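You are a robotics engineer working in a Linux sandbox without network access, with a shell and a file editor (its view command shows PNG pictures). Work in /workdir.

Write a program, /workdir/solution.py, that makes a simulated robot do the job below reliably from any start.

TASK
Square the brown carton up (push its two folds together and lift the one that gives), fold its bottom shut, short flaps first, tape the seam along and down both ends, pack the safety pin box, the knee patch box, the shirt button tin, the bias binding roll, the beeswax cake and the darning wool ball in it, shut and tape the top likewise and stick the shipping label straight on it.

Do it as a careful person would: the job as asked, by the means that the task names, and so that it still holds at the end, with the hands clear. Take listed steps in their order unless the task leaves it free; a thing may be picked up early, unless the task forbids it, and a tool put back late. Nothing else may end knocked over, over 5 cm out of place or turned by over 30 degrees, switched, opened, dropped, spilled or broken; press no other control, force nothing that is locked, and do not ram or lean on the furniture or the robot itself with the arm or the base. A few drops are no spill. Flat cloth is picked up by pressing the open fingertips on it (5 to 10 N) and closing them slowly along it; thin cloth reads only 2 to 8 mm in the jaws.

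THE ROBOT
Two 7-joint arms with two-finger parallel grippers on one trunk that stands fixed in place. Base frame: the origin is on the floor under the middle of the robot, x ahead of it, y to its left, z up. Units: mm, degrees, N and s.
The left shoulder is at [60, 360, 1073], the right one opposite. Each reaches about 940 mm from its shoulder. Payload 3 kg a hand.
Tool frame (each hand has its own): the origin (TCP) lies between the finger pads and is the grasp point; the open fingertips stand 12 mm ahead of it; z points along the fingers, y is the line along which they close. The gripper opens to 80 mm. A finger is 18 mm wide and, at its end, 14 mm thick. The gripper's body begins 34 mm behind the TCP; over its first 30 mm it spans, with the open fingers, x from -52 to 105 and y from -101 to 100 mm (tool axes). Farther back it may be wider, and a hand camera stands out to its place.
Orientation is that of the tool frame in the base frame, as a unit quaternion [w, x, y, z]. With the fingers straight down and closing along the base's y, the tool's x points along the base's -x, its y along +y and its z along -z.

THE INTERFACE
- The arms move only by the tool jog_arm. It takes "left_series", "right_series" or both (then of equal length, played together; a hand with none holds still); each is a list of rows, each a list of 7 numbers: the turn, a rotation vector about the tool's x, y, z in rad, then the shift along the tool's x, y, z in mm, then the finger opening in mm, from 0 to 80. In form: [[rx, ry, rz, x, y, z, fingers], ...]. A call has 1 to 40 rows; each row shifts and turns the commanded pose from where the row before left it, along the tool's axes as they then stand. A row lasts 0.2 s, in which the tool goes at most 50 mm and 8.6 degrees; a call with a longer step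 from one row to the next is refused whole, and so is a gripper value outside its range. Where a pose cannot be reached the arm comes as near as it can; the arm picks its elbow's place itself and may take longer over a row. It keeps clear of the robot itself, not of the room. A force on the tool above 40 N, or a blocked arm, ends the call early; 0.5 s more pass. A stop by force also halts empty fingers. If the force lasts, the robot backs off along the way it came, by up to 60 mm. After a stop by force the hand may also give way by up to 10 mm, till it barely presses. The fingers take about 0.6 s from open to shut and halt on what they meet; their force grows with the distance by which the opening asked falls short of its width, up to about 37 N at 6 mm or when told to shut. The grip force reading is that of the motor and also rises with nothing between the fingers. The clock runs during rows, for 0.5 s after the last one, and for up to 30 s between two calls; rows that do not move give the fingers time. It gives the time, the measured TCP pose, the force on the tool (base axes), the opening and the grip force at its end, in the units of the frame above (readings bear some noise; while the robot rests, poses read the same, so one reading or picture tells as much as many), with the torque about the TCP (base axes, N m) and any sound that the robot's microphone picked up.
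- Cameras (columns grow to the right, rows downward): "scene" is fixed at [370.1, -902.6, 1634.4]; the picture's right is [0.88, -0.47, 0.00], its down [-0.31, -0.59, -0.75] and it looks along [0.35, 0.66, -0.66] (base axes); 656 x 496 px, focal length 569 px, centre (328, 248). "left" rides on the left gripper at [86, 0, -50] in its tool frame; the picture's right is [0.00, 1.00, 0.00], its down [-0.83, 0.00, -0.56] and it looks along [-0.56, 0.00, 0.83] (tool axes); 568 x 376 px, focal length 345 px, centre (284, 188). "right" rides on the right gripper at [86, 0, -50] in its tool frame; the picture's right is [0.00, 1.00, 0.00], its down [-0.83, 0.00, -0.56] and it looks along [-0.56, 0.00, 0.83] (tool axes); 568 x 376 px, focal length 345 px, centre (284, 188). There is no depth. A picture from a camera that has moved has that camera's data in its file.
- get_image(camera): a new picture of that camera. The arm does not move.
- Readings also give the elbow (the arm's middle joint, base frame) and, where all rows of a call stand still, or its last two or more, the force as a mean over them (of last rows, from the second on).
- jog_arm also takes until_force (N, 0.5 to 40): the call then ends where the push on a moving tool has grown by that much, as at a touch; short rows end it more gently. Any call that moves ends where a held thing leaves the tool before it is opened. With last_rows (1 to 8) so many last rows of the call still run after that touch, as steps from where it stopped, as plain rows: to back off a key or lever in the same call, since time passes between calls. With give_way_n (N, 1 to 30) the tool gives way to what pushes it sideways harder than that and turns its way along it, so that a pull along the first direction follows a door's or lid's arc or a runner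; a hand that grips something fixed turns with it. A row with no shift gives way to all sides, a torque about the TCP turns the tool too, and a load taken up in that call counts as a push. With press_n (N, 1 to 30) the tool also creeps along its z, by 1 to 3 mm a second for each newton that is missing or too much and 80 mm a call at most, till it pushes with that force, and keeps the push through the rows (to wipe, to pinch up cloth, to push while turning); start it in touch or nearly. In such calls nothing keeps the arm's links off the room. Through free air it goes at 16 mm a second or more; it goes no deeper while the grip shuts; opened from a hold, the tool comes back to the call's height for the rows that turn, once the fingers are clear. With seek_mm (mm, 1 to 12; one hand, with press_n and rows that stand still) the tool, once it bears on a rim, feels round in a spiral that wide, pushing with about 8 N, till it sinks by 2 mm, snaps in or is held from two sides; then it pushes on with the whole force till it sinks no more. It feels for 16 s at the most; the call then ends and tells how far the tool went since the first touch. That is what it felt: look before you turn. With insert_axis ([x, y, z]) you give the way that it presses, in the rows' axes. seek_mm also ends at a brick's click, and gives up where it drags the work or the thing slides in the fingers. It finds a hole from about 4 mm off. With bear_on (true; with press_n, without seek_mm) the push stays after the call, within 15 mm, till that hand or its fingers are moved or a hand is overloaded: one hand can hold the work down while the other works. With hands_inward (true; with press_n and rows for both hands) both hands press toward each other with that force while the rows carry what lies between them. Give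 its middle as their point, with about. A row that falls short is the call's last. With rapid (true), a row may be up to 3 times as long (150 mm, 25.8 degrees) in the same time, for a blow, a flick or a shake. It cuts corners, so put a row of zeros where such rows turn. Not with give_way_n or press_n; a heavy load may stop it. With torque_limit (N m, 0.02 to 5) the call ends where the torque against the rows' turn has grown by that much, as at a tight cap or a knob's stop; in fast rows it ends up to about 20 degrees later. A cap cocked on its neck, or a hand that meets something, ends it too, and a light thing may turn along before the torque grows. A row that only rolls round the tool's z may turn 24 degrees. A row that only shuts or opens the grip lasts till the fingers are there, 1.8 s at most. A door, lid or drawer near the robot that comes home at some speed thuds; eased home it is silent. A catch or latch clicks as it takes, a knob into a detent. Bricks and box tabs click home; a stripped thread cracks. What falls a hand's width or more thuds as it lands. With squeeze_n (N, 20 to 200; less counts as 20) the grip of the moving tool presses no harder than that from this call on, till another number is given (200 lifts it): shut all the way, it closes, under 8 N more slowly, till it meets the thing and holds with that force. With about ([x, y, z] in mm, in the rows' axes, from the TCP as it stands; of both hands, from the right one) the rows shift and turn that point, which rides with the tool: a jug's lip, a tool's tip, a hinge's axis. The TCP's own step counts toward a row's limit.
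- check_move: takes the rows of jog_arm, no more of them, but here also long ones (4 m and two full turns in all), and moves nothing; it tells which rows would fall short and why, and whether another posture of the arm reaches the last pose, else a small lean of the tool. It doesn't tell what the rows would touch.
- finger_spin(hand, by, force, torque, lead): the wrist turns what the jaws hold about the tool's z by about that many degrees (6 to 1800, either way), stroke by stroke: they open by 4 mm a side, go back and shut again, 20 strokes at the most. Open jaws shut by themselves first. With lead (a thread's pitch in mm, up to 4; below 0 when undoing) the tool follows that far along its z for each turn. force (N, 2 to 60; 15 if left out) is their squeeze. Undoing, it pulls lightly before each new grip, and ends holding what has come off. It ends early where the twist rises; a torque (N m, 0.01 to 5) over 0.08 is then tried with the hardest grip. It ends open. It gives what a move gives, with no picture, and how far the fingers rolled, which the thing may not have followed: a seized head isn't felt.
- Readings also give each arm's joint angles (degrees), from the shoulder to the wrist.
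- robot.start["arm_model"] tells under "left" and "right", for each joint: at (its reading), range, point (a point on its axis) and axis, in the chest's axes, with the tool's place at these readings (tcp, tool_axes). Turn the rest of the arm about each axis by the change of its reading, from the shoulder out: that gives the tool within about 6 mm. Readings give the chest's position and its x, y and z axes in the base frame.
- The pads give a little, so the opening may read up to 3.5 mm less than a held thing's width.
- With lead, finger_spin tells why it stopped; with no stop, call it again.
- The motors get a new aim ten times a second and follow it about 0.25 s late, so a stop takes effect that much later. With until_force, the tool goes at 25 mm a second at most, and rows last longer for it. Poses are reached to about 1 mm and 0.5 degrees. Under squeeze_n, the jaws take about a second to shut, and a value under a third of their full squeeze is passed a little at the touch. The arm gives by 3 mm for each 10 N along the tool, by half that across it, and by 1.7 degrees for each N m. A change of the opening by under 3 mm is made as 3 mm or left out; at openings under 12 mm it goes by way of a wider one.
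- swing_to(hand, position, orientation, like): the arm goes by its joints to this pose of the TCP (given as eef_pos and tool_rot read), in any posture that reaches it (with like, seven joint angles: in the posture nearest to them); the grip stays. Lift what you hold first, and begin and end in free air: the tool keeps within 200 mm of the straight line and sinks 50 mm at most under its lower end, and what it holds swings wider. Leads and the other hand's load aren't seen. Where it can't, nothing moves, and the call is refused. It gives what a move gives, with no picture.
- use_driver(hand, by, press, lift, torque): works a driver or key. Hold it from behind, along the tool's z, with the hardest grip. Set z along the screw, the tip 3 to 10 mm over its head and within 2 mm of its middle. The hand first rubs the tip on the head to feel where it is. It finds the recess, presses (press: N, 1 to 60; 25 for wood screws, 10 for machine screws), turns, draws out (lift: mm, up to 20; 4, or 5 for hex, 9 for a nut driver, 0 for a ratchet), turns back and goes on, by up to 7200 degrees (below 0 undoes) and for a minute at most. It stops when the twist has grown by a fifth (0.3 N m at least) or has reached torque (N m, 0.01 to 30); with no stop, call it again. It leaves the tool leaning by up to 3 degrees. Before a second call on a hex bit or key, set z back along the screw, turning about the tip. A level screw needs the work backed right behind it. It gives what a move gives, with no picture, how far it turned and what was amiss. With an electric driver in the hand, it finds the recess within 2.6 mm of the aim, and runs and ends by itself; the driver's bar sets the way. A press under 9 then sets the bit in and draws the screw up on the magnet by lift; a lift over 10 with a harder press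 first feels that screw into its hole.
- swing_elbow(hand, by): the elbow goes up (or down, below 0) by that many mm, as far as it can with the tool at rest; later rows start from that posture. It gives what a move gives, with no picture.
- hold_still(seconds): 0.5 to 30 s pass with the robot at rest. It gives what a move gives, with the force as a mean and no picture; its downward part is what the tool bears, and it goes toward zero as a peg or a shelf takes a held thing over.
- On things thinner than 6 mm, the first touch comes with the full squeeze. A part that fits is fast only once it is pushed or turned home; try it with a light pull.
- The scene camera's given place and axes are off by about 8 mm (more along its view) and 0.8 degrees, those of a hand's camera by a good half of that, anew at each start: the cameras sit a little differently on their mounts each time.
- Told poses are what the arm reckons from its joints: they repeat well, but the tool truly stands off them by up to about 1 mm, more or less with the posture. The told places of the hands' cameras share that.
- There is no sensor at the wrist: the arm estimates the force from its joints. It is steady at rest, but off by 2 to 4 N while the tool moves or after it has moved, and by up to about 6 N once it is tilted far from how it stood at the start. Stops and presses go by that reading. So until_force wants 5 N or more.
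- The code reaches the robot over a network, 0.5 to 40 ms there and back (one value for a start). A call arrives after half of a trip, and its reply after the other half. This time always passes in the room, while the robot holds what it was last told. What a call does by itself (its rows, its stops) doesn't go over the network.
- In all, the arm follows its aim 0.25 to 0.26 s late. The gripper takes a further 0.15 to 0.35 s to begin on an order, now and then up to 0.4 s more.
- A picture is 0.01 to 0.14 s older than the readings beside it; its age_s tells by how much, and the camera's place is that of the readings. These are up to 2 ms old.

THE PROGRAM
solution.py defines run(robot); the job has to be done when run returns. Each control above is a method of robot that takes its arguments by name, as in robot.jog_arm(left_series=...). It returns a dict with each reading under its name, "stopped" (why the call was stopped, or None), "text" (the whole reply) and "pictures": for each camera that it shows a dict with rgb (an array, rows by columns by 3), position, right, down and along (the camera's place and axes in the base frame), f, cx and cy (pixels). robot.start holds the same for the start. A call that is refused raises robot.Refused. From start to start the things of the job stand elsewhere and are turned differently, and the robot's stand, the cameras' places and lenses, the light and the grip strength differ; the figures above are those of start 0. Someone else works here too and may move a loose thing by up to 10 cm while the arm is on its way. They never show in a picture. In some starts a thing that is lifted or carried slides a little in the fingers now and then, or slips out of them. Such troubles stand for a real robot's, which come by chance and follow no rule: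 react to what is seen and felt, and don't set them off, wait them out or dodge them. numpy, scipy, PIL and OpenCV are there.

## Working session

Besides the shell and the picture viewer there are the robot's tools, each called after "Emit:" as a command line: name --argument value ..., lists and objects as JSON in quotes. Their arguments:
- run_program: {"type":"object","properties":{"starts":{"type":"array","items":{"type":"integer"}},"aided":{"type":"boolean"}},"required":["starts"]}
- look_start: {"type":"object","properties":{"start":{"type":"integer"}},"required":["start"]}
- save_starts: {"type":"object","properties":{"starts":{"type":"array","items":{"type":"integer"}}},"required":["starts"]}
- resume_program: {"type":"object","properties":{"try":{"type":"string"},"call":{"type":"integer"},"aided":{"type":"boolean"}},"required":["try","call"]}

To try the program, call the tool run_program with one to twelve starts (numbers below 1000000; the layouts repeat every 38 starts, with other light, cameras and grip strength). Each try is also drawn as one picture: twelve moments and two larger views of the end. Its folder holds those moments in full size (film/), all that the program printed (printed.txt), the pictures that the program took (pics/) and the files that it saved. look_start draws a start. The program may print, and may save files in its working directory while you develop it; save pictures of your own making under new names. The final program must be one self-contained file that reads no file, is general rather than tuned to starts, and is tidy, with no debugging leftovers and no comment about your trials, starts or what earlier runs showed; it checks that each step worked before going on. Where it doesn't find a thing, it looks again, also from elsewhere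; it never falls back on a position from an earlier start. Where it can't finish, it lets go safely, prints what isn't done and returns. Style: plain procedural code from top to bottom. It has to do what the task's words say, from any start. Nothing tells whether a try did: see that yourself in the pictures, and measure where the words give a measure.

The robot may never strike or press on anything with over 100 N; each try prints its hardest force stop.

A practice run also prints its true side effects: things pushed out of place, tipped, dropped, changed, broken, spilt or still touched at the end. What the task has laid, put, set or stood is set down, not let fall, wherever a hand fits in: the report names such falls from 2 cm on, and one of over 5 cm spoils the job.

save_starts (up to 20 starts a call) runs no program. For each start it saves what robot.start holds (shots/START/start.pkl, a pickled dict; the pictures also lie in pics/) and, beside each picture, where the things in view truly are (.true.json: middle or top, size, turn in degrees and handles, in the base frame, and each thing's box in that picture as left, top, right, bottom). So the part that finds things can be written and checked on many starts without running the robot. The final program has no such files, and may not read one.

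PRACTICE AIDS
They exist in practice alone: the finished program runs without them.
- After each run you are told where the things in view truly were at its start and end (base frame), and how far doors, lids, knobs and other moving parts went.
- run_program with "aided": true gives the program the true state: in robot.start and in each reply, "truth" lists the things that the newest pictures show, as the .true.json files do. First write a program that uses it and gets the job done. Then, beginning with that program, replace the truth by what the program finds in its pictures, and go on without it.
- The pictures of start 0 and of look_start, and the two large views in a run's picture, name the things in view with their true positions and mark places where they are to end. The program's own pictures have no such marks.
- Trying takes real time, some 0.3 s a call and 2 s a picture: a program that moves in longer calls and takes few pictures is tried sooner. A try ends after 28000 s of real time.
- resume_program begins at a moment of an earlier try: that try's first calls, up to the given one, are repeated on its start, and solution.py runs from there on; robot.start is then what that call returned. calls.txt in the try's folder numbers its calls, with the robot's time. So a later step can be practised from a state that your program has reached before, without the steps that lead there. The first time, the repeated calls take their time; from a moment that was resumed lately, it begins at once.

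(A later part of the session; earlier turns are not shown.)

```bash
cd /workdir; sed -n 1,420p src/d_job.py
```

```text
# ---------------------------------------------------------------- squaring the carton up

def clearance(points, place, low, high):
    """How far the nearest of the points lies outside a rectangle given in a place's axes."""
    local = (points - place[:2]) @ np.array(sides(place))[:, :2].T
    return np.maximum(low - local, local - high).max(axis=1).min()


def outline(parts, place):
    """Points all round the footprints of a thing's parts."""
    hulls = [cv2.convexHull(part[:, :2].astype(np.float32))[:, 0] for part in placed(parts, place)]
    return np.vstack([np.linspace(hull, np.roll(hull, 1, axis=0), 120 // len(hull)).reshape(-1, 2) for hull in hulls])


def obstacles():
    """The outlines of the tape gun and of the tray."""
    return outline([GUN_ROLL, GUN_ROLLER, GUN_HANDLE], state["tape gun"]), outline(THINGS["tray"][1], state["tray"])


def stretch(hand, point, easy):
    """By how much a point lies farther from a shoulder than is easy, seen from above."""
    return max(0, np.linalg.norm(point[:2] - SHOULDER[hand][:2]) - easy)


def working_place():
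    """Where the carton stands between the tray and the tape gun while it is worked on."""
    gun, tray = obstacles()
    best_y = max(gun[:, 1].max() + 255, -10)
    places = [vec(x, y, np.interp(y, (-110, 50), (-4, 10))) for x in max(state["edge"] + 82, 600) + np.arange(0, 50, 10)
              for y in best_y - np.arange(0, 200, 5)]
    return max((place for place in places if clearance(tray, place, vec(-80, -115), vec(80, 115)) > 16 - stretch("left", place, 730) / 4),
               key=lambda place: place[1] - place[0])


def flap_room(points, box):
    """How far the points stay from the upright carton's splayed flaps, seen from above."""
    return min(clearance(points, box, -half, half) for half in (vec(155, 112), vec(78, 172)))


def packing_place(work):
    """Where the carton stands, turned across the left arm and well away from the items, while it is packed."""
    gun, tray = obstacles()
    items = np.array([state[name][:2] for name in ITEMS])

    def merit(place):
        room = min(clearance(things, place, vec(-105, -115), vec(105, 115)) for things in (gun, tray))
        return 10 * min(room, 12) + min(flap_room(items, place), 115) + place[1] / 10 - 3 * stretch("left", place, 725)

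    return max((vec(max(state["edge"] + 50, 600), y, 55) for y in work[1] - np.arange(0, 200, 5)), key=merit)


def roomy_way(flat):
    """The places through which to slide the flat carton so that a hand fits in beside each fold; none if it lies well."""
    gun, tray = obstacles()

    def free(place):
        return clearance(np.vstack([gun, tray]), place, vec(-121, -185), vec(121, 185))

    def merit(place):
        room = min(free(place) - 4, clearance(gun, place, vec(-105, -223), vec(105, 0)),
                   clearance(tray, place, vec(-36, 0), vec(36, 218)))
        far = sum(stretch(hand, spot(place, 0, 185 * SIDE[hand], 0), 740) for hand in HANDS)
        return min(room, 14) + 2 * min(room, 4) - abs(place[0] - home) / 20 - abs(place[2]) / 6 - far - max(0, 600 - place[0])

    home = max(state["edge"] + 125, 660)
    goal = max((vec(x, y, yaw) for x in np.arange(state["edge"] + 100, 760, 20) for y in range(-260, 120, 5)
                for yaw in range(-30, 31, 5)), key=merit)
    if merit(flat) > merit(goal) - 5:
        return []
    ways = [[flat, vec(*pivot, flat[2]), vec(*pivot, goal[2]), goal]
            for pivot in (goal[:2], flat[:2], *(goal[:2] + (dx, dy) for dx in (0, -40, 40) for dy in range(-80, 81, 20)))]
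    return max(ways, key=lambda way: min(8, *(free(place) for leg in zip(way, way[1:]) for place in np.linspace(*leg, 10)[1:])))


def slide_flat(way):
    """Presses the open fingertips on the flat carton and moves it over the bench."""
    def on_card(place, height):
        return put(TIP, spot(place, 0, 0, BENCH + 7 + height), lean(heading(place[2] - (way[0][2] + way[-1][2]) / 2), 0), 80)

    swing("right", on_card(way[0], 170), [on_card(place, 0) for place in way])
    move(right=[on_card(way[0], 30)])
    if not move(right=[on_card(way[0], 6)], mm=5, until_force=8):
        return move(right=[on_card(way[0], 170)])
    move(right=[on_card(way[0], -4)], mm=5)
    move(right=[on_card(place, -4) for place in way[1:]], mm=12, deg=5)
    move(right=[on_card(way[-1], 15), on_card(way[-1], 170)], mm=25)


def make_room(flat):
    for _ in range(3):
        way = roomy_way(flat)
        if way:
            slide_flat(way)
            flat = find_flat(way[-1])
        if not way or np.abs(flat - way[-1]).max() < 5:
            break
    return flat


def at_fixed_fold(flat, inward, height, degrees=8):
    return put(TIP_EDGE, spot(flat, 0, 185 - inward, BENCH + height), lean(-sides(flat)[1], degrees), 40)


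def at_giving_fold(flat, inward, height):
    return put(TIP_EDGE, spot(flat, 0, inward - 185, BENCH + height), lean(sides(flat)[1], -6), 40)


def push_folds(flat):
    """Pushes the folds together, lifts the one that gives until the walls stand square, and eases off."""
    def opened(angle, squeeze=0):
        slide = np.interp(angle, (30, 75), (0, 120))
        return (at_fixed_fold(flat, slide, np.interp(angle, (30, 45), (2.8, 9)), np.interp(angle, (45, 80), (8, 28))),
                at_giving_fold(flat, 148 - 150 * cos(angle) - slide + squeeze, 150 * sin(angle) - 7))

    move([at_fixed_fold(flat, -12, 40)], [at_giving_fold(flat, -12, 40)])
    move([at_fixed_fold(flat, -10, 2.8)], [at_giving_fold(flat, -10, 1)], mm=12)
    move([at_fixed_fold(flat, 2.5, 2.8)], [at_giving_fold(flat, 2.5, 1), at_giving_fold(flat, 2.5, 10.5)], mm=3)
    for inward in np.arange(11, 26, 1.5):
        move([at_fixed_fold(flat, inward, 2.8)], [at_giving_fold(flat, inward, 10.5)], mm=2)
        if (force("left") - force("right")) @ sides(flat)[1] / 2 > 27:
            break
    move(*zip(opened(10, 8), opened(15, 4), opened(20, 1)), mm=4)
    move(*zip(*[opened(angle) for angle in (*range(25, 90, 5), *range(90, 39, -5))]), mm=10)
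    move([opened(40)[0]], [opened(40, -25)[1]], mm=4)
    move([at_fixed_fold(flat, -15, 50), at_fixed_fold(flat, -15, 200)], [at_giving_fold(flat, -30, 130), at_giving_fold(flat, -30, 220)])


def square_up():
    """Opens the flat carton into a lying sleeve."""
    for _ in range(4):
        flat = make_room(state["box"])
        swing("right", at_giving_fold(flat, -15, 170))
        swing("left", at_fixed_fold(flat, -15, 170))
        state["box"], *_, share = fit_carton(flat, "flat", [photo(hand) for hand in HANDS])
        if share > 0.7 and np.abs(state["box"] - flat).max() < 8:
            push_folds(state["box"])
            if find_carton("lying", [photo(hand) for hand in HANDS]) and state["shear"] > 24:
                return
        park("left")
        state["box"] = find_flat(flat)
    raise Trouble("the carton did not open")


def flap_grip(place, tilt):
    """The right hand's orientation for a long flap that points at the robot, dipped by tilt."""
    across, along = sides(place)
    return axes(across * cos(tilt) - Z * sin(tilt), -along)


def pinch(hand, what):
    fingers(hand, 0, squeeze_n=200)
    need(1.5 < gap(hand) < 7, f"the fingers did not get {what}", Miss)


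def stand_on_end(again):
    """Takes the lying sleeve by its upper bottom flap and stands it at the working place, bottom up."""
    if again:
        look_at_carton("lying")
    flat, shear, box = state["box"], state["shear"], state["work"]
    across = sides(flat)[0]
    flap = spot(flat, -109, 75 - 75 * cos(shear), BENCH + 5 + 150 * sin(shear))
    end = spot(box, 154 * sin(shear) - 66, -75 * cos(shear), BENCH + 231)
    park("left")
    way = [(flap - across * 45 + Z * 20, flap_grip(flat, 32), 60), (flap + Z * 3, flap_grip(flat, 32)),
           (flap + Z * 60 + across * 10, flap_grip(flat, 45)), (flap + Z * 150 + across * 50, flap_grip(flat, 70)),
           (end + Z * 70, flap_grip(box, 95)), (end + Z * 20, flap_grip(box, 95))]
    swing("right", (flap - across * 50 + Z * 150, flap_grip(flat, 50)), way)
    move(right=way[:1])
    move(right=way[1:2], mm=10)
    pinch("right", "the bottom flap")
    move(right=way[2:], mm=15, deg=4)
    move(right=[(end, flap_grip(box, 95))], mm=5)
    fingers("right", 30)
    move(right=[(end + Z * 100, flap_grip(box, 90))])
    state["box"] = box


def on_near_flap(box, z, height=0.0):
    """The left hand's pose for pinching the long flap on the robot's side."""
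    return spot(box, -77, 15, z + 64 + height), lean(-sides(box)[1], state["slant"] * 0.7)


def take_near_flap(box, hinge):
    swing("left", on_near_flap(box, hinge, 100))
    move(left=[(*on_near_flap(box, hinge, 40), 44 if hinge == BOTTOM_HINGE else 64)])
    move(left=[on_near_flap(box, hinge)], mm=12)
    pinch("left", "the long flap")


def push_square(box, shear):
    """Swings the standing sleeve's right wall round to a right angle while the left hand holds the near wall."""
    across, along = sides(box)

    def at_wall(angle, off, height=55, degrees=0):
        wall = across * sin(angle) - along * cos(angle)
        outside = np.cross(wall, Z)
        return put(TIP, spot(box, -75, -110, BOTTOM_HINGE + height) + wall * 75 + outside * off, lean(-outside, degrees), 60)

    swing("right", at_wall(shear, 45, 150))
    move(right=[at_wall(shear, 45), at_wall(shear, 25)])
    move(right=[at_wall(angle, 12) for angle in np.linspace(shear + 4, 90, 10)] + [at_wall(90, 10, 52, 30)], mm=8)


# ---------------------------------------------------------------- folding flaps

def on_flap(hinge, inward, angle, radius, R, opening, finger=TIP, card=3.5):
    """Fingertips against the outside of a flap that leans inward by an angle."""
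    outside = Z * sin(angle) - inward * cos(angle)
    touch = hinge + (inward * sin(angle) + Z * cos(angle)) * radius + outside * (card + 9 * abs(R[:, 0] @ outside))
    return put(finger, touch, R, opening)


def behind_flap(hinge, inward, angle, radius, opening):
    """Leaning fingers outside a flap; one that is bent far out rests its edge on them."""
    if angle >= -35:
        return on_flap(hinge, inward, angle, radius, lean(inward, 35), opening)
    edge = hinge + (inward * sin(angle) + Z * cos(angle)) * 75 + (Z * sin(angle) - inward * cos(angle)) * 3.5
    return put((-9, 0, radius - 63), edge, lean(inward, 35), opening)


def astride_flap(hinge, inward, angle, radius, R):
    """Open fingers on both sides of a flap, the outer one pushing it inward with its pad."""
    finger = TIP - R.T @ inward * 40
    if angle >= 0:
        return on_flap(hinge, inward, angle, radius, R, 80, finger)
    return put(finger - vec(0, 0, 15), hinge + inward * (75 * sin(angle) - 3.5) + Z * 75 * cos(angle), R, 80)


def bear_down(hand, newtons):
    """Lowers a hand until it presses with that force."""
    for _ in range(14):
        missing = newtons - force(hand)[2]
        if missing < 1.5:
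            return
        move(**{hand: [shifted(aim(hand), -Z * min(missing / 3.5, 4))]})
    raise Trouble("the hand found nothing to hold down")


def pressing_seam(box, z, opening):
    """The left hand with a fingertip on each long flap."""
    return put(TIP, spot(box, 0, 70, z), lean(-sides(box)[1], 20), opening)


def hold_seam(box, top):
    """Presses the long flaps down with the left hand until they lie flat."""
    def bulge():
        return pose("left")[0][2] - pressing_seam(box, top + 4, 36)[0][2]

    move(left=[pressing_seam(box, top + 14, 40), pressing_seam(box, top, 36)], mm=4)
    for newtons in (14, 18, 22):
        bear_down("left", newtons)
        if bulge() < 3:
            break
    need(bulge() < 8, "the long flaps do not lie flat")


def fold_shut(box, hinge, splay):
    """Folds the short flaps and then the long ones. The left hand begins on the near flap and ends holding the seam down."""
    across, along = sides(box)
    pushed = box - across * (12 if hinge == BOTTOM_HINGE else 7)        # folding the far flap draws the carton nearer

    def at(a, b, h):
        return spot(box, b, a, hinge + h)

    def on_right_flap(a, h):
        return put(TIP, at(a, 0, h), lean(along, 47), 60)

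    def on_near_end(angle, back=0):
        fold = turn(along, angle)
        return at(0, -75.25, 4) + fold @ (Z * 56 - along * (97 + back) - across * 1.75), fold @ lean(along, 70)

    def on_far_flap(angle, a=0):
        return astride_flap(at(a, 75.25, 4), -across, angle, 60, lean(-along, 24 + state["slant"] / 2))

    move(right=[behind_flap(at(-110, 0, 0), along, angle, 55, 60) for angle in range(-splay, 6, 5)]
         + [on_right_flap(-95, 48), on_right_flap(-91, 30), on_right_flap(-88, 9)], mm=6)
    fingers("left", 30)
    way = [astride_flap(at(110, 42, 0), -along, angle, 60 + max(0, angle) / 10, turn(across, -state["slant"]) @ lean(-across, 5))
           for angle in (-splay - 10, *range(-splay, 91, 5))]
    move(left=[at_height(aim("left"), hinge + 115), at_height(way[0], hinge + 115), way[0]])
    move(left=way[1:], mm=6)

    move(right=[on_right_flap(-100, 20), on_right_flap(-150, 40)], mm=10)
    move(right=[(*on_near_end(-8, 45), 50), on_near_end(-8)], mm=15)
    pinch("right", "the near long flap")
    move(right=[on_near_end(angle) for angle in range(-5, 61, 5)], mm=8, deg=5)
    move(left=[(at(50, 30, 105), turn(across, -15) @ aim("left")[1])], mm=15)
    move(left=[at_height(on_far_flap(-20), hinge + 108), on_far_flap(-20)])
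    move(left=[on_far_flap(angle) for angle in (*range(-10, 51, 10), 60)] + [on_far_flap(60, 70), pressing_seam(pushed, hinge + 41, 52)], mm=7)
    fingers("right", 14)
    move(right=[on_near_end(60, 50), (at(-300, -50, 170), lean(along, 20), 80)], mm=20)
    hold_seam(pushed, hinge + 4)


def splay_flaps(box, outward, reach, hinge, degrees):
    """Bends a pair of opposite flaps far outward, so that they stay out of the way."""
    def inside(hand, angle):
        out = outward * SIDE[hand]
        R = lean(-out, np.interp(angle, (60, 120), (20, 0)))
        return on_flap(spot(box, 0, 0, hinge) + out * reach, out, angle, 58, R, 40, card=0)

    for hand in ("right", "left"):
        swing(hand, at_height(inside(hand, -10), 1130), [inside(hand, -10), inside(hand, degrees)], -15)
    move(*[[at_height(inside(hand, -10), 1075), inside(hand, -10)] for hand in HANDS], mm=18)
    angles = [*range(0, degrees, 10), *range(degrees, degrees // 2 - 11, -10)]
    move(*[[inside(hand, angle) for angle in angles] for hand in HANDS], mm=8, deg=4)
    move(*[[at_height(aim(hand), 1110)] for hand in HANDS])


def raise_long_flaps(box):
    """Bends the splayed long flaps back until they stand nearly upright."""
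    def outside(hand, angle, off=0):
        out = sides(box)[0] * SIDE[hand]
        return shifted(behind_flap(spot(box, 0, 0, TOP_HINGE + 4) + out * 75.25, -out, angle, 60, 40), out * off)

    for hand in ("right", "left"):
        swing(hand, at_height(outside(hand, -80, 20), 1060))
    move(*[[outside(hand, -80, 20)] for hand in HANDS], mm=20)
    move(*[[outside(hand, angle) for angle in (*range(-80, 20, 10), *range(20, -31, -10))] for hand in HANDS], mm=9)
    move(*[[at_height(aim(hand), 1110)] for hand in HANDS])


# ---------------------------------------------------------------- turning the carton

def drag_round(box, goal, lift):
    """Turns the upright carton on the bench by its near long flap, which the left hand then still holds."""
    park("right")
    take_near_flap(box, TOP_HINGE)
    try:
        move(left=[on_near_flap(place, TOP_HINGE, lift) for place in np.linspace(box, goal, 9)] + [on_near_flap(goal, TOP_HINGE)],
             mm=10, deg=4)
    finally:
        p, R = aim("left")
        yaw = yaw_of(R[:, 0]) - 90
        state["box"] = vec(*spot((*p[:2], yaw), 77, -15, 0)[:2], wrap(yaw))


def tip_over(box, goal):
    """Clamps the taped carton between both hands and lays it on its side, the open end toward the robot."""
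    def on_end(hand, place, roll, off, b, z):
        out = sides(place)[1] * SIDE[hand]
        return put(TIP, spot(place, b, 0, z) + out * (113.5 + off), turn(sides(place)[1], roll) @ axes(-out, -Z), 30)

    def both(*stages, **options):
        move(*[[on_end(hand, *stage) for stage in stages] for hand in HANDS], **options)

    for hand in ("right", "left"):
        swing(hand, on_end(hand, box, 125, 40, -48, 1150), [on_end(hand, box, 125, 0, -48, 1016), on_end(hand, goal, 215, 0, 69, 1007)], -10)
    both((box, 125, 40, -48, 1100), (box, 125, 20, -48, 1016))
    both((box, 125, -7, -48, 1016), mm=3)
    both((box, 125, -7, -48, 1066), mm=10)
    both(*[(box + (goal - box) * k, 125 + 90 * k, -7, 117 * k - 48, 1066) for k in np.linspace(0, 1, 10)[1:]], deg=5)
    both((goal, 215, -7, 69, 1007), mm=8)
    both((goal, 215, 20, 69, 1007), mm=5)
    both((goal, 215, 40, 69, 1150))
    state["box"] = vec(*spot(goal, 54, 0, 0)[:2], goal[2])


def set_upright(side, box):
    """Takes the carton that lies on its side by the upper long flap and stands it at the working place."""
    across = sides(side)[0]
    flap, end = spot(side, -100, 0, BENCH + 155.5), spot(box, 77, 0, BENCH + 149)
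    park("left")
    way = [(flap - across * 60, flap_grip(side, 0), 50), (flap, flap_grip(side, 0)),
           (flap + Z * 40 + across * 20, flap_grip(side, 10)), (flap + Z * 70 + across * 70, flap_grip(side, 45)),
           (end + Z * 32, flap_grip(box, 93))]
    swing("right", (flap - across * 70 + Z * 110, flap_grip(side, 35)), way)
    move(right=way[:1])
    move(right=way[1:2], mm=12)
    pinch("right", "the top flap")
    move(right=way[2:], mm=15, deg=4)
    move(right=[(end, flap_grip(box, 90))], mm=5)
    fingers("right", 30)
    move(right=[(end + Z * 45, flap_grip(box, 90)), (end + Z * 100 - across * 60, flap_grip(box, 90))])
    state["box"] = box


# ---------------------------------------------------------------- taping

GUN_UPRIGHT = (vec(680, -420, 1180), axes(heading(-45), Z))       # the gun is turned through this pose, well over the bench


def on_handle(gun, height=0.0):
    return spot(gun, -45, -18, BENCH + 43.5 + height), lean(heading(gun[2]), 0)


def take_gun():
    for _ in range(6):
        swing("right", on_handle(state["tape gun"], 190), [on_handle(state["tape gun"])])
        if has_moved("tape gun", "right"):
            continue
        gun = state["tape gun"]
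        move(right=[(*on_handle(gun, 70), 40), on_handle(gun, 35)])
        if move(right=[on_handle(gun)], mm=5, until_force=8):
            fingers("right", 0, squeeze_n=200)
            if 18 < gap("right") < 26:
                home = state.setdefault("gun's home", gun)
                return move(right=[on_handle(gun, 30), on_handle(gun, 130), on_handle((gun + home) / 2, 130), on_handle(home, 130)])
            fingers("right", 50)
        move(right=[on_handle(gun, 190)])
    raise Trouble("the fingers did not get the tape gun")


def put_gun_back():
    home, lying = state["gun's home"], aim("right")[1][2, 2] < -0.9
    move(right=([] if lying else [GUN_UPRIGHT]) + [on_handle(home, 130), on_handle(home, 40)], mm=48, deg=8)
    move(right=[on_handle(home, 12), on_handle(home, 5), on_handle(home)], mm=20)
    fingers("right", 50)
    state["tape gun"] = state.pop("gun's home")
    move(right=[on_handle(home, 250)])


def crossing(box, top):
    """The left hand's way over the right arm, down to where it holds the carton against the roller's push."""
    return [(vec(705, 450, top + 205), lean(X, 21)), (spot(box, 10, 250, top + 222), lean(X, 3)),
            (spot(box, 10, 50, top + 170), lean(X, 8)),
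            *[put(TIP_EDGE, spot(box, 0, 15, top + h), lean(sides(box)[0], 0), 20) for h in (70, 20, 1)]]
```

```bash
cd /workdir; sed -n 420,811p src/d_job.py
```

```text
def run_tape(box, top):
    """Runs the tape up the right wall, along the seam and down the left wall. The left hand begins on the seam."""
    across, along = sides(box)
    offset = -10 * along

    def roller(a, h, pitch):
        return put(ROLLER, spot(box, 0, a, top + h) + offset, axes(across, along * cos(pitch) + Z * sin(pitch)))

    def press(stage, inward, newtons, stiffness):
        """Shifts the rest of the way until the roller presses that hard at this stage."""
        for _ in range(14):
            move(right=[roller(*stage)], mm=4)
            missing = newtons + (force("right") - unloaded) @ inward
            if abs(missing) < 1 + stiffness / 4:
                return
            offset[:] += inward * np.clip(missing / stiffness, -4, 4)
        raise Trouble("the tape gun's roller did not find the carton")

    move(right=[GUN_UPRIGHT, *[roller(a, -41, 81) for a in (-165, -145, -132)]], mm=48, deg=8)
    unloaded = force("right")
    press((-121, -41, 81), along, 5, 1.3)
    move(right=[roller(a, h, 81) for a, h in ((-119, -41), (-119, -4), (-124, 6), (-121, 20), (-100, 20))], mm=5)
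    need(heard("rip"), "the tape did not take on the right wall")
    press((-100, 11.5, 81), -Z, 9, 4)
    move(right=[roller(-80, 11.5, 80)], mm=5)

    over = crossing(box, top)
    move(left=[shifted(aim("left"), Z * 20), shifted(aim("left"), Z * 50), (over[0][0], aim("left")[1])], mm=48)
    swing("left", over[0], over[1:], -45, lambda angles: angles[1] > 0)
    move(right=[roller(-60, 11, 70), roller(0, 9.5, 55), roller(100, 8, 35)], mm=10)
    need(heard("rip"), "the tape did not run along the seam")
    move(right=[roller(106, 7, 0)], deg=5)

    move(left=over[1:-1], mm=45)
    move(left=over[-1:], mm=5)
    bear_down("left", 15)
    offset += along * offset[2]
    move(right=[roller(120, 7, 0), roller(133, 3, 0), roller(133, -9, 1)], mm=4)
    heard("rip")
    for stage in ((124, -9, 2), (123, -25, 11), (122, -41, 20)):
        press(stage, -along, 7, 2.2)
    move(right=[roller(134, -41, 20)], mm=4)
    need(heard("rip"), "the tape did not take on the left wall")
    state["taped"] = top
    move(left=over[-2::-1], mm=45)
    move(right=[roller(134, -41, 47), roller(164, -19, 47), roller(166, 45, 47)], mm=15, deg=5)
    need(heard("snap"), "the tape was not cut")
    move(right=[roller(0, 45, 55), roller(-170, 45, 70)], mm=48)


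def tip_gun_over(standing):
    """Pushes a gun that stands on its edge over, so that it lies with its hub up."""
    def beside(y, height):
        return put(TIP, spot(standing, -10, y, BENCH + height), lean(heading(standing[2]), 0), 0)

    swing("right", beside(65, 230))
    move(right=[beside(65, 85)], mm=25)
    move(right=[beside(-35, 90)], mm=8)
    move(right=[(*beside(-20, 230)[:2], 50)])


def find_dropped_gun(near):
    """Looks for the gun round the place where it fell, and leaves it lying ready to be taken."""
    for y in np.minimum(near[1] - vec(80, 80, 230, -70), -280):
        views = [look_down("right", x, y) for x in (760, 560)]
        gun = find_in("tape gun", views, near, 450)
        if gun is not None:
            return vec(*gun[:2], wrap(gun[2] - 55) + 55)
        standing = find_in("standing tape gun", views, near, 450)
        if standing is not None:
            tip_gun_over(standing)
    raise Trouble("the tape gun was not found where it fell")


def after_dropping_gun(box, top):
    """Takes the right hand away, keeps the seam shut while it is not yet taped, and finds the gun."""
    near, left = aim("right")[0], aim("left")[0]
    on_seam = left[2] < top + 25 and left[1] > near[1]
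    if left[1] < 300 and not on_seam:
        move(left=crossing(box, top)[-2::-1], mm=45)
    move(right=[(*at_height(aim("right"), max(near[2], top + 150)), 50)])
    park("right")
    if state["taped"] != top:
        if not on_seam:
            swing("left", pressing_seam(box, top + 150, 36))
            move(left=[pressing_seam(box, top + 30, 40)], mm=20)
        hold_seam(box, top)
    state["tape gun"] = find_dropped_gun(near)


def tape_seam(form, top):
    for _ in range(5):
        box = look_at_carton(form, ["right"])
        try:
            take_gun()
            if state["taped"] != top:
                run_tape(box, top)
            return put_gun_back()
        except Slip:
            print("The tape gun slipped out of the fingers.")
            after_dropping_gun(box, top)
        except Miss as miss:
            raise Trouble(f"{miss} with the tape gun") from None
    raise Trouble("the tape gun keeps slipping out")


# ---------------------------------------------------------------- packing

def item_grip(name):
    """The direction, in the item's axes, and the lean with which the left hand takes an item, and its width that way."""
    place, grips = state[name], []
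    others = np.vstack([outline(THINGS[other][1], state[other]) for other in state["unpacked"] if other != name] + [[0, 0]])
    for offset, width in ITEMS[name]["grips"]:
        span = vec(14, width / 2 + 26)
        crowding = max(0, 3 - clearance(others, place + (0, 0, offset), -span, span))
        for degrees in (23, 26, 29, 32, 35):
            wrist = spot(place, 0, 0, TRAY_FLOOR + 20) - lean(heading(place[2] + offset), degrees)[:, 2] * 207
            excess = max(0, np.linalg.norm(wrist - SHOULDER["left"]) - 780)
            twist = wrap(place[2] + offset - yaw_of(wrist - SHOULDER["left"]))
            awkward = abs(twist) / 9 + 2 * max(0, 30 - abs(twist + 32))
            tcp, R, _ = on_item(name, (offset, degrees, width), 0)
            hitting = max(0, 12 - flap_room((tcp + HAND_BODY @ R.T)[:, :2], state["box"]))
            grips.append((excess + degrees + width / 2 + awkward + 6 * (crowding + hitting), offset, degrees, width))
    for _, *grip in sorted(grips):
        if all(postures("left", on_item(name, grip, height), 0) for height in (0, 190)):
            return grip
    raise Trouble(f"the {name} is out of reach")


def held_at(name):
    return min(ITEMS[name]["height"] - 1, 23)


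def on_item(name, grip, height):
    offset, degrees, width = grip
    toward = heading(state[name][2] + offset)
    point = spot(state[name], 0, 0, TRAY_FLOOR + held_at(name) + height) - toward * max(0, height - 50) * 0.5
    return point, lean(toward, degrees, 1), min(width + 20, 80)


def take_item(name):
    """Goes down over an item, looks whether it is still there, and grips it. Returns the grip."""
    for _ in range(6):
        grip = item_grip(name)
        swing("left", on_item(name, grip, 190), [on_item(name, grip, 0)])
        if has_moved(name, "left"):
            continue
        move(left=[on_item(name, grip, 50), on_item(name, grip, 30)])
        move(left=[on_item(name, grip, 0)], mm=5, until_force=8)
        if aim("left")[0][2] < on_item(name, grip, 6)[0][2] and still_there(name, "left"):
            fingers("left", 0, squeeze_n=20)
            if 0.55 < gap("left") / grip[2] < 1.2:
                return grip
            fingers("left", on_item(name, grip, 0)[2])
        move(left=[shifted(aim("left"), Z * 50), at_height(shifted(aim("left"), -X * 60), 1090)])
    raise Trouble(f"the fingers did not get the {name}")


def set_in_carton(name, grip):
    """Carries an item over and sets it down on one of two stacks, one on each side of the carton's middle line."""
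    box, side = state["box"], ITEMS[name]["stack"]
    across, along = sides(box)
    rest = state["level"][side] + held_at(name)

    def in_carton(z):
        return spot(box, 35 * side, 0, z) + along * max(0, z - 1065), lean(across * side, grip[1], 1)

    move(left=[on_item(name, grip, 50)[:2], on_item(name, grip, 200)[:2]], mm=35)
    swing("left", in_carton(1120), [in_carton(1065), in_carton(900)])
    move(left=[in_carton(1065), in_carton(rest + 16)], mm=30)
    move(left=[in_carton(rest - 1)], mm=5, until_force=6)
    need(gap("left") > grip[2] / 2, f"the {name} was lost on the way", Miss)
    fingers("left", min(grip[2] + 10, 80))
    move(left=[in_carton(1065), in_carton(1120)], mm=25)


def fell_in(name):
    """Looks for an item that slipped out. Returns whether it lies in the carton."""
    near = aim("left")[0]
    back_off("left")
    state[name] = search(name, "left", near, 300)
    return clearance(state[name][None, :2], state["box"], vec(-70, -105), vec(70, 105)) < 0


def pack_items(again):
    if again:
        look_at_carton("open")
    park("right")
    while state["unpacked"]:
        name = state["unpacked"][0]
        try:
            set_in_carton(name, take_item(name))
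        except Miss:
            if not fell_in(name):
                raise
        state["level"][ITEMS[name]["stack"]] += ITEMS[name]["height"]
        state["unpacked"].remove(name)


# ---------------------------------------------------------------- labelling

def label_grip(toward, tilt):
    """The pads dip by tilt along the label, and the fingers come in at a slant from its right."""
    return axes(toward * cos(tilt) - Z * sin(tilt), np.cross(Z, toward)) @ turn(Y, 35)


def take_label():
    """Pinches the label's overhanging end and peels it off the feeder."""
    swing("right", viewpoint(spot(state["label"], 0, 0, LABEL_LEVEL), 260, lean(heading(state["label"][2]), 20, 1)))
    has_moved("label", "right")
    label = state["label"]

    def at_end(inward, height, tilt=38):
        return spot(label, inward - 57, 0, LABEL_LEVEL + height), label_grip(heading(label[2]), tilt)

    swing("right", at_end(-30, 130, 50), [at_end(-25, 10), at_end(-4, 52, 30)])
    move(right=[(*at_end(-25, 10), 28)], mm=20)
    move(right=[at_end(-5, 5), at_end(11, 5), at_end(12, 20.5)], mm=6)
    fingers("right", 0, squeeze_n=200)
    move(right=[at_end(12, 26), at_end(-4, 52, 30)], mm=6)
    need(0.2 < gap("right") < 3, "the fingers did not get the label", Miss)
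    move(right=[at_end(0, 200, 45)], mm=30)


def holding_label(place, x, height, tilt):
    return spot(place, x, 0, TOP + height), label_grip(heading(place[2]), tilt)


def lay_label(goal):
    """Lays the held label on the top, and lays it anew until the left hand's camera sees it straight. Returns where the hand aimed."""
    aimed, laying = goal.copy(), ((-12, 85, 35), (-25, 58, 45), (-37, 33, 58))
    swing("right", holding_label(goal, -60, 160, 35), [holding_label(goal, *stage) for stage in laying])
    move(right=[holding_label(goal, -20, 120, 35)], mm=20)
    swing("left", on_label(goal, 125, 160))
    for _ in range(4):
        move(right=[holding_label(aimed, *stage) for stage in laying], mm=6)
        seen, share = fit_shape(lambda x: placed(HELD_LABEL, x), "pale", goal, (10, 10, 8), [photo("left")])
        need(share > 0.4, "the label does not lie on the carton")
        if np.all(np.abs(seen - goal) < (8, 8, 2.5)):
            return aimed
        move(right=[holding_label(aimed, *stage) for stage in laying[::-1]], mm=6)
        aimed += goal - seen
    raise Trouble("the label does not lie straight")


def on_label(place, x, height, degrees=32):
    """The left hand with the lower edge of its fingertips over a point of the label."""
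    return put(TIP + X * 9, spot(place, x, 0, TOP + height), lean(-heading(place[2]), degrees), 30)


def stick_label(box):
    """Lays the label along the top, holds its far end with the left hand, lets go and presses it on."""
    goal = box + (0, 0, 90)
    aimed = lay_label(goal)
    move(left=[on_label(goal, 70, 55), on_label(goal, 45, 8)])
    move(left=[on_label(goal, 45, -8)], mm=3)
    fingers("right", 16)
    move(right=[holding_label(aimed, -72, 33, 58)], mm=4)
    move(right=[holding_label(goal, -130, 60, 58), shifted(holding_label(goal, -250, 170, 58), -sides(box)[0] * 80)], mm=20)
    move(left=[on_label(goal, 45, 8)] + [on_label(goal, x, height, 12) for x in (45, 22, 0, -22, -45) for height in (8, -8, 8)], mm=5)
    move(left=[on_label(goal, 0, 60, 12), on_label(goal, 100, 200, 12)])


# ---------------------------------------------------------------- the job

def find_things(again):
    state["box"] = survey()
    state["work"] = working_place()
    state["slant"] = min(stretch("left", state["work"], 730), 20)       # the left hand leans to reach over a far carton


def open_sleeve(again):
    square_up()


def fold_bottom(again):
    box = look_at_carton("sleeve")
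    park("right")
    take_near_flap(box, BOTTOM_HINGE)
    push_square(box, state["shear"])
    fold_shut(box, BOTTOM_HINGE, 5)
    state["shear"] = 90


def tape_bottom(again):
    tape_seam("bottom up", BOTTOM)


def lay_on_side(again):
    tip_over(look_at_carton("bottom up"), state["work"])


def stand_upright(again):
    set_upright(look_at_carton("on its side"), vec(max(state["edge"] + 55, 600), *state["work"][1:]))


def splay_short_flaps(again):
    box = look_at_carton("open")
    splay_flaps(box, sides(box)[1], 110, TOP_HINGE, 100)
    state["flaps"][1::2] = -45


def turn_for_packing(again):
    drag_round(look_at_carton("open"), packing_place(state["work"]), 8)
    fingers("left", 30)
    move(left=[at_height(aim("left"), 1130)])


def splay_long_flaps(again):
    box = look_at_carton("open")
    splay_flaps(box, sides(box)[0], 75.25, TOP_HINGE + 4, 150)
    state["flaps"][::2] = -70
    look_at_carton("open")
    need(state["flaps"][::2].max() < -55, "the long flaps did not stay open", Miss)


def raise_flaps(again):
    raise_long_flaps(look_at_carton("open"))
    state["flaps"][::2] = -10


def fold_top(again):
    drag_round(look_at_carton("open"), state["work"], 1)
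    box = look_at_carton("open", ["right"])
    start = shifted(behind_flap(spot(box, 0, -110, TOP_HINGE), sides(box)[1], -60, 55, 60), -sides(box)[1] * 20)
    swing("right", at_height(start, 1130))
    move(right=[start])
    fold_shut(box, TOP_HINGE, 55)


def tape_top(again):
    tape_seam("shut", TOP)


def label_top(again):
    box = look_at_carton("shut")
    park("left")
    fingers("right", 0, squeeze_n=200)
    if not (again and 0.2 < gap("right") < 3):          # a label that was not stuck on may still cling to the finger
        take_label()
    stick_label(box)
    face = block(range(-30, 31, 5), range(-48, 49, 6), [TOP - BENCH])
    need(shows(views_of_carton(HANDS, 50), "pale", *placed([face], box)) > 0.6, "the label is not on the carton", Miss)
    for hand in HANDS:
        park(hand)


STEPS = [("finding the things", find_things), ("squaring the carton up", open_sleeve), ("standing it on end", stand_on_end),
         ("folding the bottom", fold_bottom), ("taping the bottom", tape_bottom), ("laying it on its side", lay_on_side),
         ("standing it upright", stand_upright), ("opening the short flaps", splay_short_flaps),
         ("turning it for packing", turn_for_packing), ("opening the long flaps", splay_long_flaps), ("packing", pack_items),
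         ("raising the long flaps", raise_flaps), ("folding the top", fold_top), ("taping the top", tape_top),
         ("labelling", label_top)]


def do(step):
    """Does a step, and begins it again where the fingers missed or lost their thing."""
    for tries in range(5):
        try:
            return step(again=tries > 0)
        except Miss as miss:
            print(f"Once more: {miss}.")
            for hand in HANDS:
                back_off(hand)
    raise Trouble("the fingers keep missing")


def let_go():
    """Sets down what the hands hold and takes them away."""
    for hand in HANDS:
        with contextlib.suppress(Trouble, state["robot"].Refused):
            if hand == "right" and "gun's home" in state and 18 < gap(hand) < 26:
                move(right=[shifted(aim(hand), Z * 30), at_height(aim(hand), 1250)], mm=20)
                put_gun_back()
            elif state["opening"][hand] == 0 and gap(hand) > 0.2:
                move(**{hand: [at_height(aim(hand), BENCH + 15)]}, mm=5, until_force=6)
        with contextlib.suppress(Trouble, state["robot"].Refused):
            back_off(hand)
            park(hand)


def run(robot):
    begin(robot)
    for done, (_, step) in enumerate(STEPS):
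        try:
            do(step)
        except (Trouble, robot.Refused) as trouble:
            print(f"Stopped: {trouble}. Not done: " + ", ".join(what for what, _ in STEPS[done:]) + ".")
            return let_go()
    print("The carton is packed, taped and labelled.")
```

```bash
cd /workdir; cat src/dev_log.py src/dev_run.py mk.sh b.sh l.sh ex.sh; cat dev/views.py dev/ed.py; ls dev
```

```text
# ======== dev only
import pickle, os
def log(*a):
    with open("log.txt", "a") as f: print(*a, file=f)
DEV = {"n": 0, "views": [], "truth": {}, "marks": {}}
def _truth(r):
    t = r.get("truth") or []
    if isinstance(t, dict): t = t.get("things", t)
    return {x["name"]: x for x in t}
def _carton(T):
    c = T.get("brown carton"); s = f" C{[round(v) for v in c['centre']]}/{c['yaw']:.0f}/{c['tilt']} " if c else " "
    for n, t in sorted(T.items()):
        if "now" in t and "carton" in n and 3 < abs(t["now"]) and abs(t["now"] - 90) > 3: s += "".join(w[0] for w in n.split()[2:]).upper().replace("F", "F") + ("k" if "back" in n else "") + f"={t['now']:.0f} "
    s = "" if s == DEV.get("said") else DEV.update(said=s) or s
    return s + "".join(DEV.pop("moved", []))
class Spy:
    def __init__(self, robot): self.r = robot; self.start = robot.start; self.Refused = robot.Refused; DEV["truth"].update(_truth(robot.start))
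    def __getattr__(self, name):
        def call(**kw):
            import sys
            f = sys._getframe(1); who = []
            while f:
                if f.f_code.co_name not in ("move", "swing", "swing_straight", "fingers", "photo", "<lambda>", "<listcomp>"): who.append(f"{f.f_code.co_name}:{f.f_lineno}")
                f = f.f_back
            try: r = getattr(self.r, name)(**kw)
            except self.Refused as err:
                log(f"[{DEV['n']}] {who[0]} {name} REFUSED {str(err)[:300]}"); raise
            DEV["n"] += 1; T = _truth(r)
            for n_, t_ in T.items():
                o_ = DEV["truth"].get(n_)
                if o_ and not any(w in n_ for w in ("carton", "repair", "pattern", "spool", "button ") if n_ != "shirt button tin") and "centre" in t_ and np.linalg.norm(np.subtract(o_["centre"], t_["centre"])) > 2.5 and not (t_["centre"][2] > 975 and o_["centre"][2] > 935):
                    DEV.setdefault("moved", []).append(f" <{n_.split()[-2]} {[round(v) for v in t_['centre']]}/{t_.get('yaw', 0):.0f}/{t_.get('tilt')}>")
            DEV["truth"].update(T); DEV["last"] = T
            if name == "get_image":
                pic = dict(r["pictures"][kw["camera"]]); pic["png"] = cv2.imencode(".png", np.asarray(pic.pop("rgb"))[..., ::-1])[1].tobytes()
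                rd = {k: v for k, v in r.items() if k not in ("pictures", "truth")}
                os.makedirs("views", exist_ok=True)
                pickle.dump(dict(pic=pic, hand=kw["camera"], truth=T, known=dict(DEV["truth"]), reading=rd, who=who[:4], n=DEV["n"]), open(f"views/{DEV['n']:03d}.pkl", "wb"))
                log(f"[{DEV['n']}] {who[0]} photo {kw['camera']}" + _carton(T)); return r
            if name == "check_move": return r
            s = f"[{DEV['n']}] {who[0]} {name[:3]} t={r['time_s']:.0f}"
            for h in HANDS:
                p = r[h + "_eef_pos"]; F = r[h + "_ft_force"]
                if h + "_series" in kw or kw.get("hand") == h or np.linalg.norm(F) > 5.5:
                    s += f" |{h[0]} {p[0]:.0f},{p[1]:.0f},{p[2]:.1f} F={F[0]:.1f},{F[1]:.1f},{F[2]:.1f} g={r[h + '_finger_gap']}"
            for h in HANDS:
                q = np.array(r[h + "_joint angles"]); lo, hi = state["model"][h]["range"].T; sl = np.minimum(q - lo, hi - q)
                if sl.min() < 9 and h + "_series" in kw: s += f" TIGHT {h[0]} j{sl.argmin() + 1}={q[sl.argmin()]:.0f}"
            if name == "swing_to": s += " q=" + ",".join(f"{v:.0f}" for v in r[kw["hand"] + "_joint angles"])
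            for l in r["text"].split("\n"):
                k = l.split(":")[0]
                if not (k.startswith(("left_", "right_", "chest", "time_s", "stops so far")) or "joints allow" in k): s += " <" + l[:200].split("; the commanded pose")[0] + ">"
            log(s + (_carton(T) if T else "")); return r
        return call
def run(robot):
    import base64, time
    robot = Spy(robot); first = 0
    if RESUME:
        first, saved, DEV["n"], DEV["truth"] = pickle.loads(base64.b64decode(RESUME))
        state.update(saved, robot=robot, reading=robot.start); state["aim"] = saved["aim"]; state.setdefault("slant", 0)
    else: begin(robot)
    try:
        for i, (what, step) in enumerate(STEPS):
            if i < first or i > LAST: continue
            pickle.dump((i, {k: v for k, v in state.items() if k not in ("robot", "reading")}, DEV["n"], DEV["truth"]), open(f"step{i}.pkl", "wb"))
            log(f"==== {i} {what} call {DEV['n']} cpu {time.process_time():.0f}", np.round(state.get("box", 0), 1)); do(step)
        print("ALL DONE")
    except (Trouble, robot.Refused) as t:
        import traceback; log("TROUBLE", t, [f"{f.name}:{f.lineno}" for f in traceback.extract_tb(t.__traceback__)][1:-1]); print("TROUBLE in", what, t)
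        for c in ("scene", "left", "right"): robot.get_image(camera=c)
    pickle.dump(DEV["truth"], open("truth.pkl", "wb"))
_fit_carton = fit_carton
def fit_carton(place, form, views, calibrate=False):
    import sys
    out = _fit_carton(place, form, views, calibrate)
    if "dx" not in sys._getframe(1).f_locals: log("   fit", form, np.round(place, 1), "->", np.round(out[0], 1), f"shear {out[1]:.1f} share {out[3]:.2f}", np.round(out[2]))
    return out
_find_in = find_in
def find_in(name, views, near, within):
    out = _find_in(name, views, near, within); t = DEV["truth"].get({"tray": "order tray", "tape gun": "teal tape gun", "label": "shipping label"}.get(name, name))
    log("   find", name, None if out is None else np.round(out, 1), "true", t and (t["centre"], t["yaw"])); return out
_back_off = back_off
def back_off(hand):
    log("   BACK OFF", hand); return _back_off(hand)
#!/bin/bash
# usage: mk.sh [LAST] [RUNDIR STEP]
cd /workdir
python3 - "$@" <<'P'
import sys, base64, pickle
a = sys.argv[1:]; last = int(a[0]) if a else 99; res = None
if len(a) > 1:
    raw = open(f"runs/{a[1]}/step{a[2]}.pkl", "rb").read(); res = base64.b64encode(raw).decode(); print("resume", a[1], "call", pickle.loads(raw)[2])
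open("src/dev_cfg.py", "w").write(f"\nLAST = {last}\nRESUME = {res!r}\n")
P
./b.sh a_core.py b_vision.py c_find.py d_job.py dev_log.py dev_cfg.py dev_run.py
#!/bin/bash
cd /workdir/src; cat "$@" > /workdir/solution.py; python3 -m py_compile /workdir/solution.py && echo built
#!/bin/bash
# usage: l.sh RUN [first] [last] [width]
cd /workdir; d=$(ls -d runs/$1 | tail -1)
awk -v a=${2:-0} -v b=${3:-99999} '{ if (match($0, /^\[[0-9]+\]/)) n = substr($0, 2, RLENGTH - 2) + 0; if (n >= a && n <= b) print }' $d/log.txt | sed 's/ jog t=/ /; s/ swi t=/ SW /; s/ BWk=178//; s/heard: //; s/\(rip, \)\{2,\}/rip+ /' | grep -v "run:[0-9]* photo" | cut -c1-${4:-190}
#!/bin/bash
# usage: ex.sh FILE RUNDIR STEP CALL   (FILE in dev/, defines experiment())
cd /workdir; ./mk.sh 99 $2 $3 >/dev/null
cat dev/$1 >> solution.py
cat >> solution.py <<P

STEPS = [("x", lambda again: None)] * $3 + [("experiment", lambda again: (DEV.update(n=$4), state.update(aim={h: pose(h) for h in HANDS}), experiment()))]
P
python3 -m py_compile solution.py
import pickle, glob, sys, cv2, numpy as np
def load(f):
    d = pickle.load(open(f, 'rb')); p = d['pic']
    p['rgb'] = cv2.imdecode(np.frombuffer(p['png'], np.uint8), 1)[..., ::-1].copy()
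    d['view'] = {**{k: np.asarray(v) for k, v in p.items() if k != 'png'}, 'hand': d['hand']}
    return d
def sheet(ims, cols=3, scale=1.0, path='/tmp/m.png'):
    h, w = int(376 * scale), int(568 * scale)
    ims = [cv2.resize(i, (w, h), interpolation=cv2.INTER_AREA) for i in ims]
    ims += [np.zeros_like(ims[0])] * (-len(ims) % cols)
    cv2.imwrite(path, np.vstack([np.hstack(ims[i:i + cols]) for i in range(0, len(ims), cols)])[..., ::-1])
if __name__ == '__main__':
    run = glob.glob(f'/workdir/runs/{sys.argv[1]}*')[0]; want = [int(v) for v in sys.argv[4:]]
    ds = [load(f) for f in sorted(glob.glob(run + '/views/*.pkl')) if not want or int(f[-7:-4]) in want]
    sheet([cv2.putText(d['view']['rgb'].copy(), str(d['n']), (5, 25), 0, .8, (255, 0, 255), 2) for d in ds], int(sys.argv[2]), float(sys.argv[3]))
A, B, C, D, L = ['/workdir/src/' + f for f in ('a_core.py', 'b_vision.py', 'c_find.py', 'd_job.py', 'dev_log.py')]
def sub(path, old, new):
    s = open(path).read(); assert s.count(old) == 1, (path, old, s.count(old)); open(path, 'w').write(s.replace(old, new))
def func(path, name, new):
    """replace a whole top-level function"""
    import re
    s = open(path).read(); m = re.search(rf"^def {name}\(.*?(?=^\S|\Z)", s, re.S | re.M); assert m, name
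    tail = m.group(0)[len(m.group(0).rstrip()):]
    open(path, 'w').write(s[:m.start()] + (new.strip() + tail if new.strip() else "") + s[m.end():])
__pycache__
caps.py
colours.py
cross.py
cross10.py
cross11.py
cross12.py
cross2.py
cross3.py
cross4.py
cross5.py
cross6.py
cross7.py
cross8.py
cross9.py
dry.py
e1.py
e10.py
e11.py
e12.py
e13.py
e14.py
e15.py
e16.py
e17.py
e18.py
e19.py
e2.py
e20.py
e21.py
e22.py
e23.py
e24.py
e25.py
e26.py
e27.py
e28.py
e29.py
e3.py
e30.py
e31.py
e32.py
e33.py
e34.py
e35.py
e36.py
e37.py
e38.py
e39.py
e4.py
e40.py
e41.py
e42.py
e43.py
e44.py
e45.py
e46.py
e47.py
e48.py
e49.py
e5.py
e6.py
e7.py
e8.py
e9.py
e_open.py
ed.py
edges.pkl
elb.py
excess.py
f1.py
fit0.py
gapcalc.py
guns.py
kin.py
lanes.py
layouts.py
lib0.py
lib1.py
mkedges.py
mont.py
plan2.py
plan_view.py
post.py
reach.py
st.py
st2.py
sw1.py
taping.py
th.py
track.py
tv.py
views.py
vis.py
walls.py
x1.py
```

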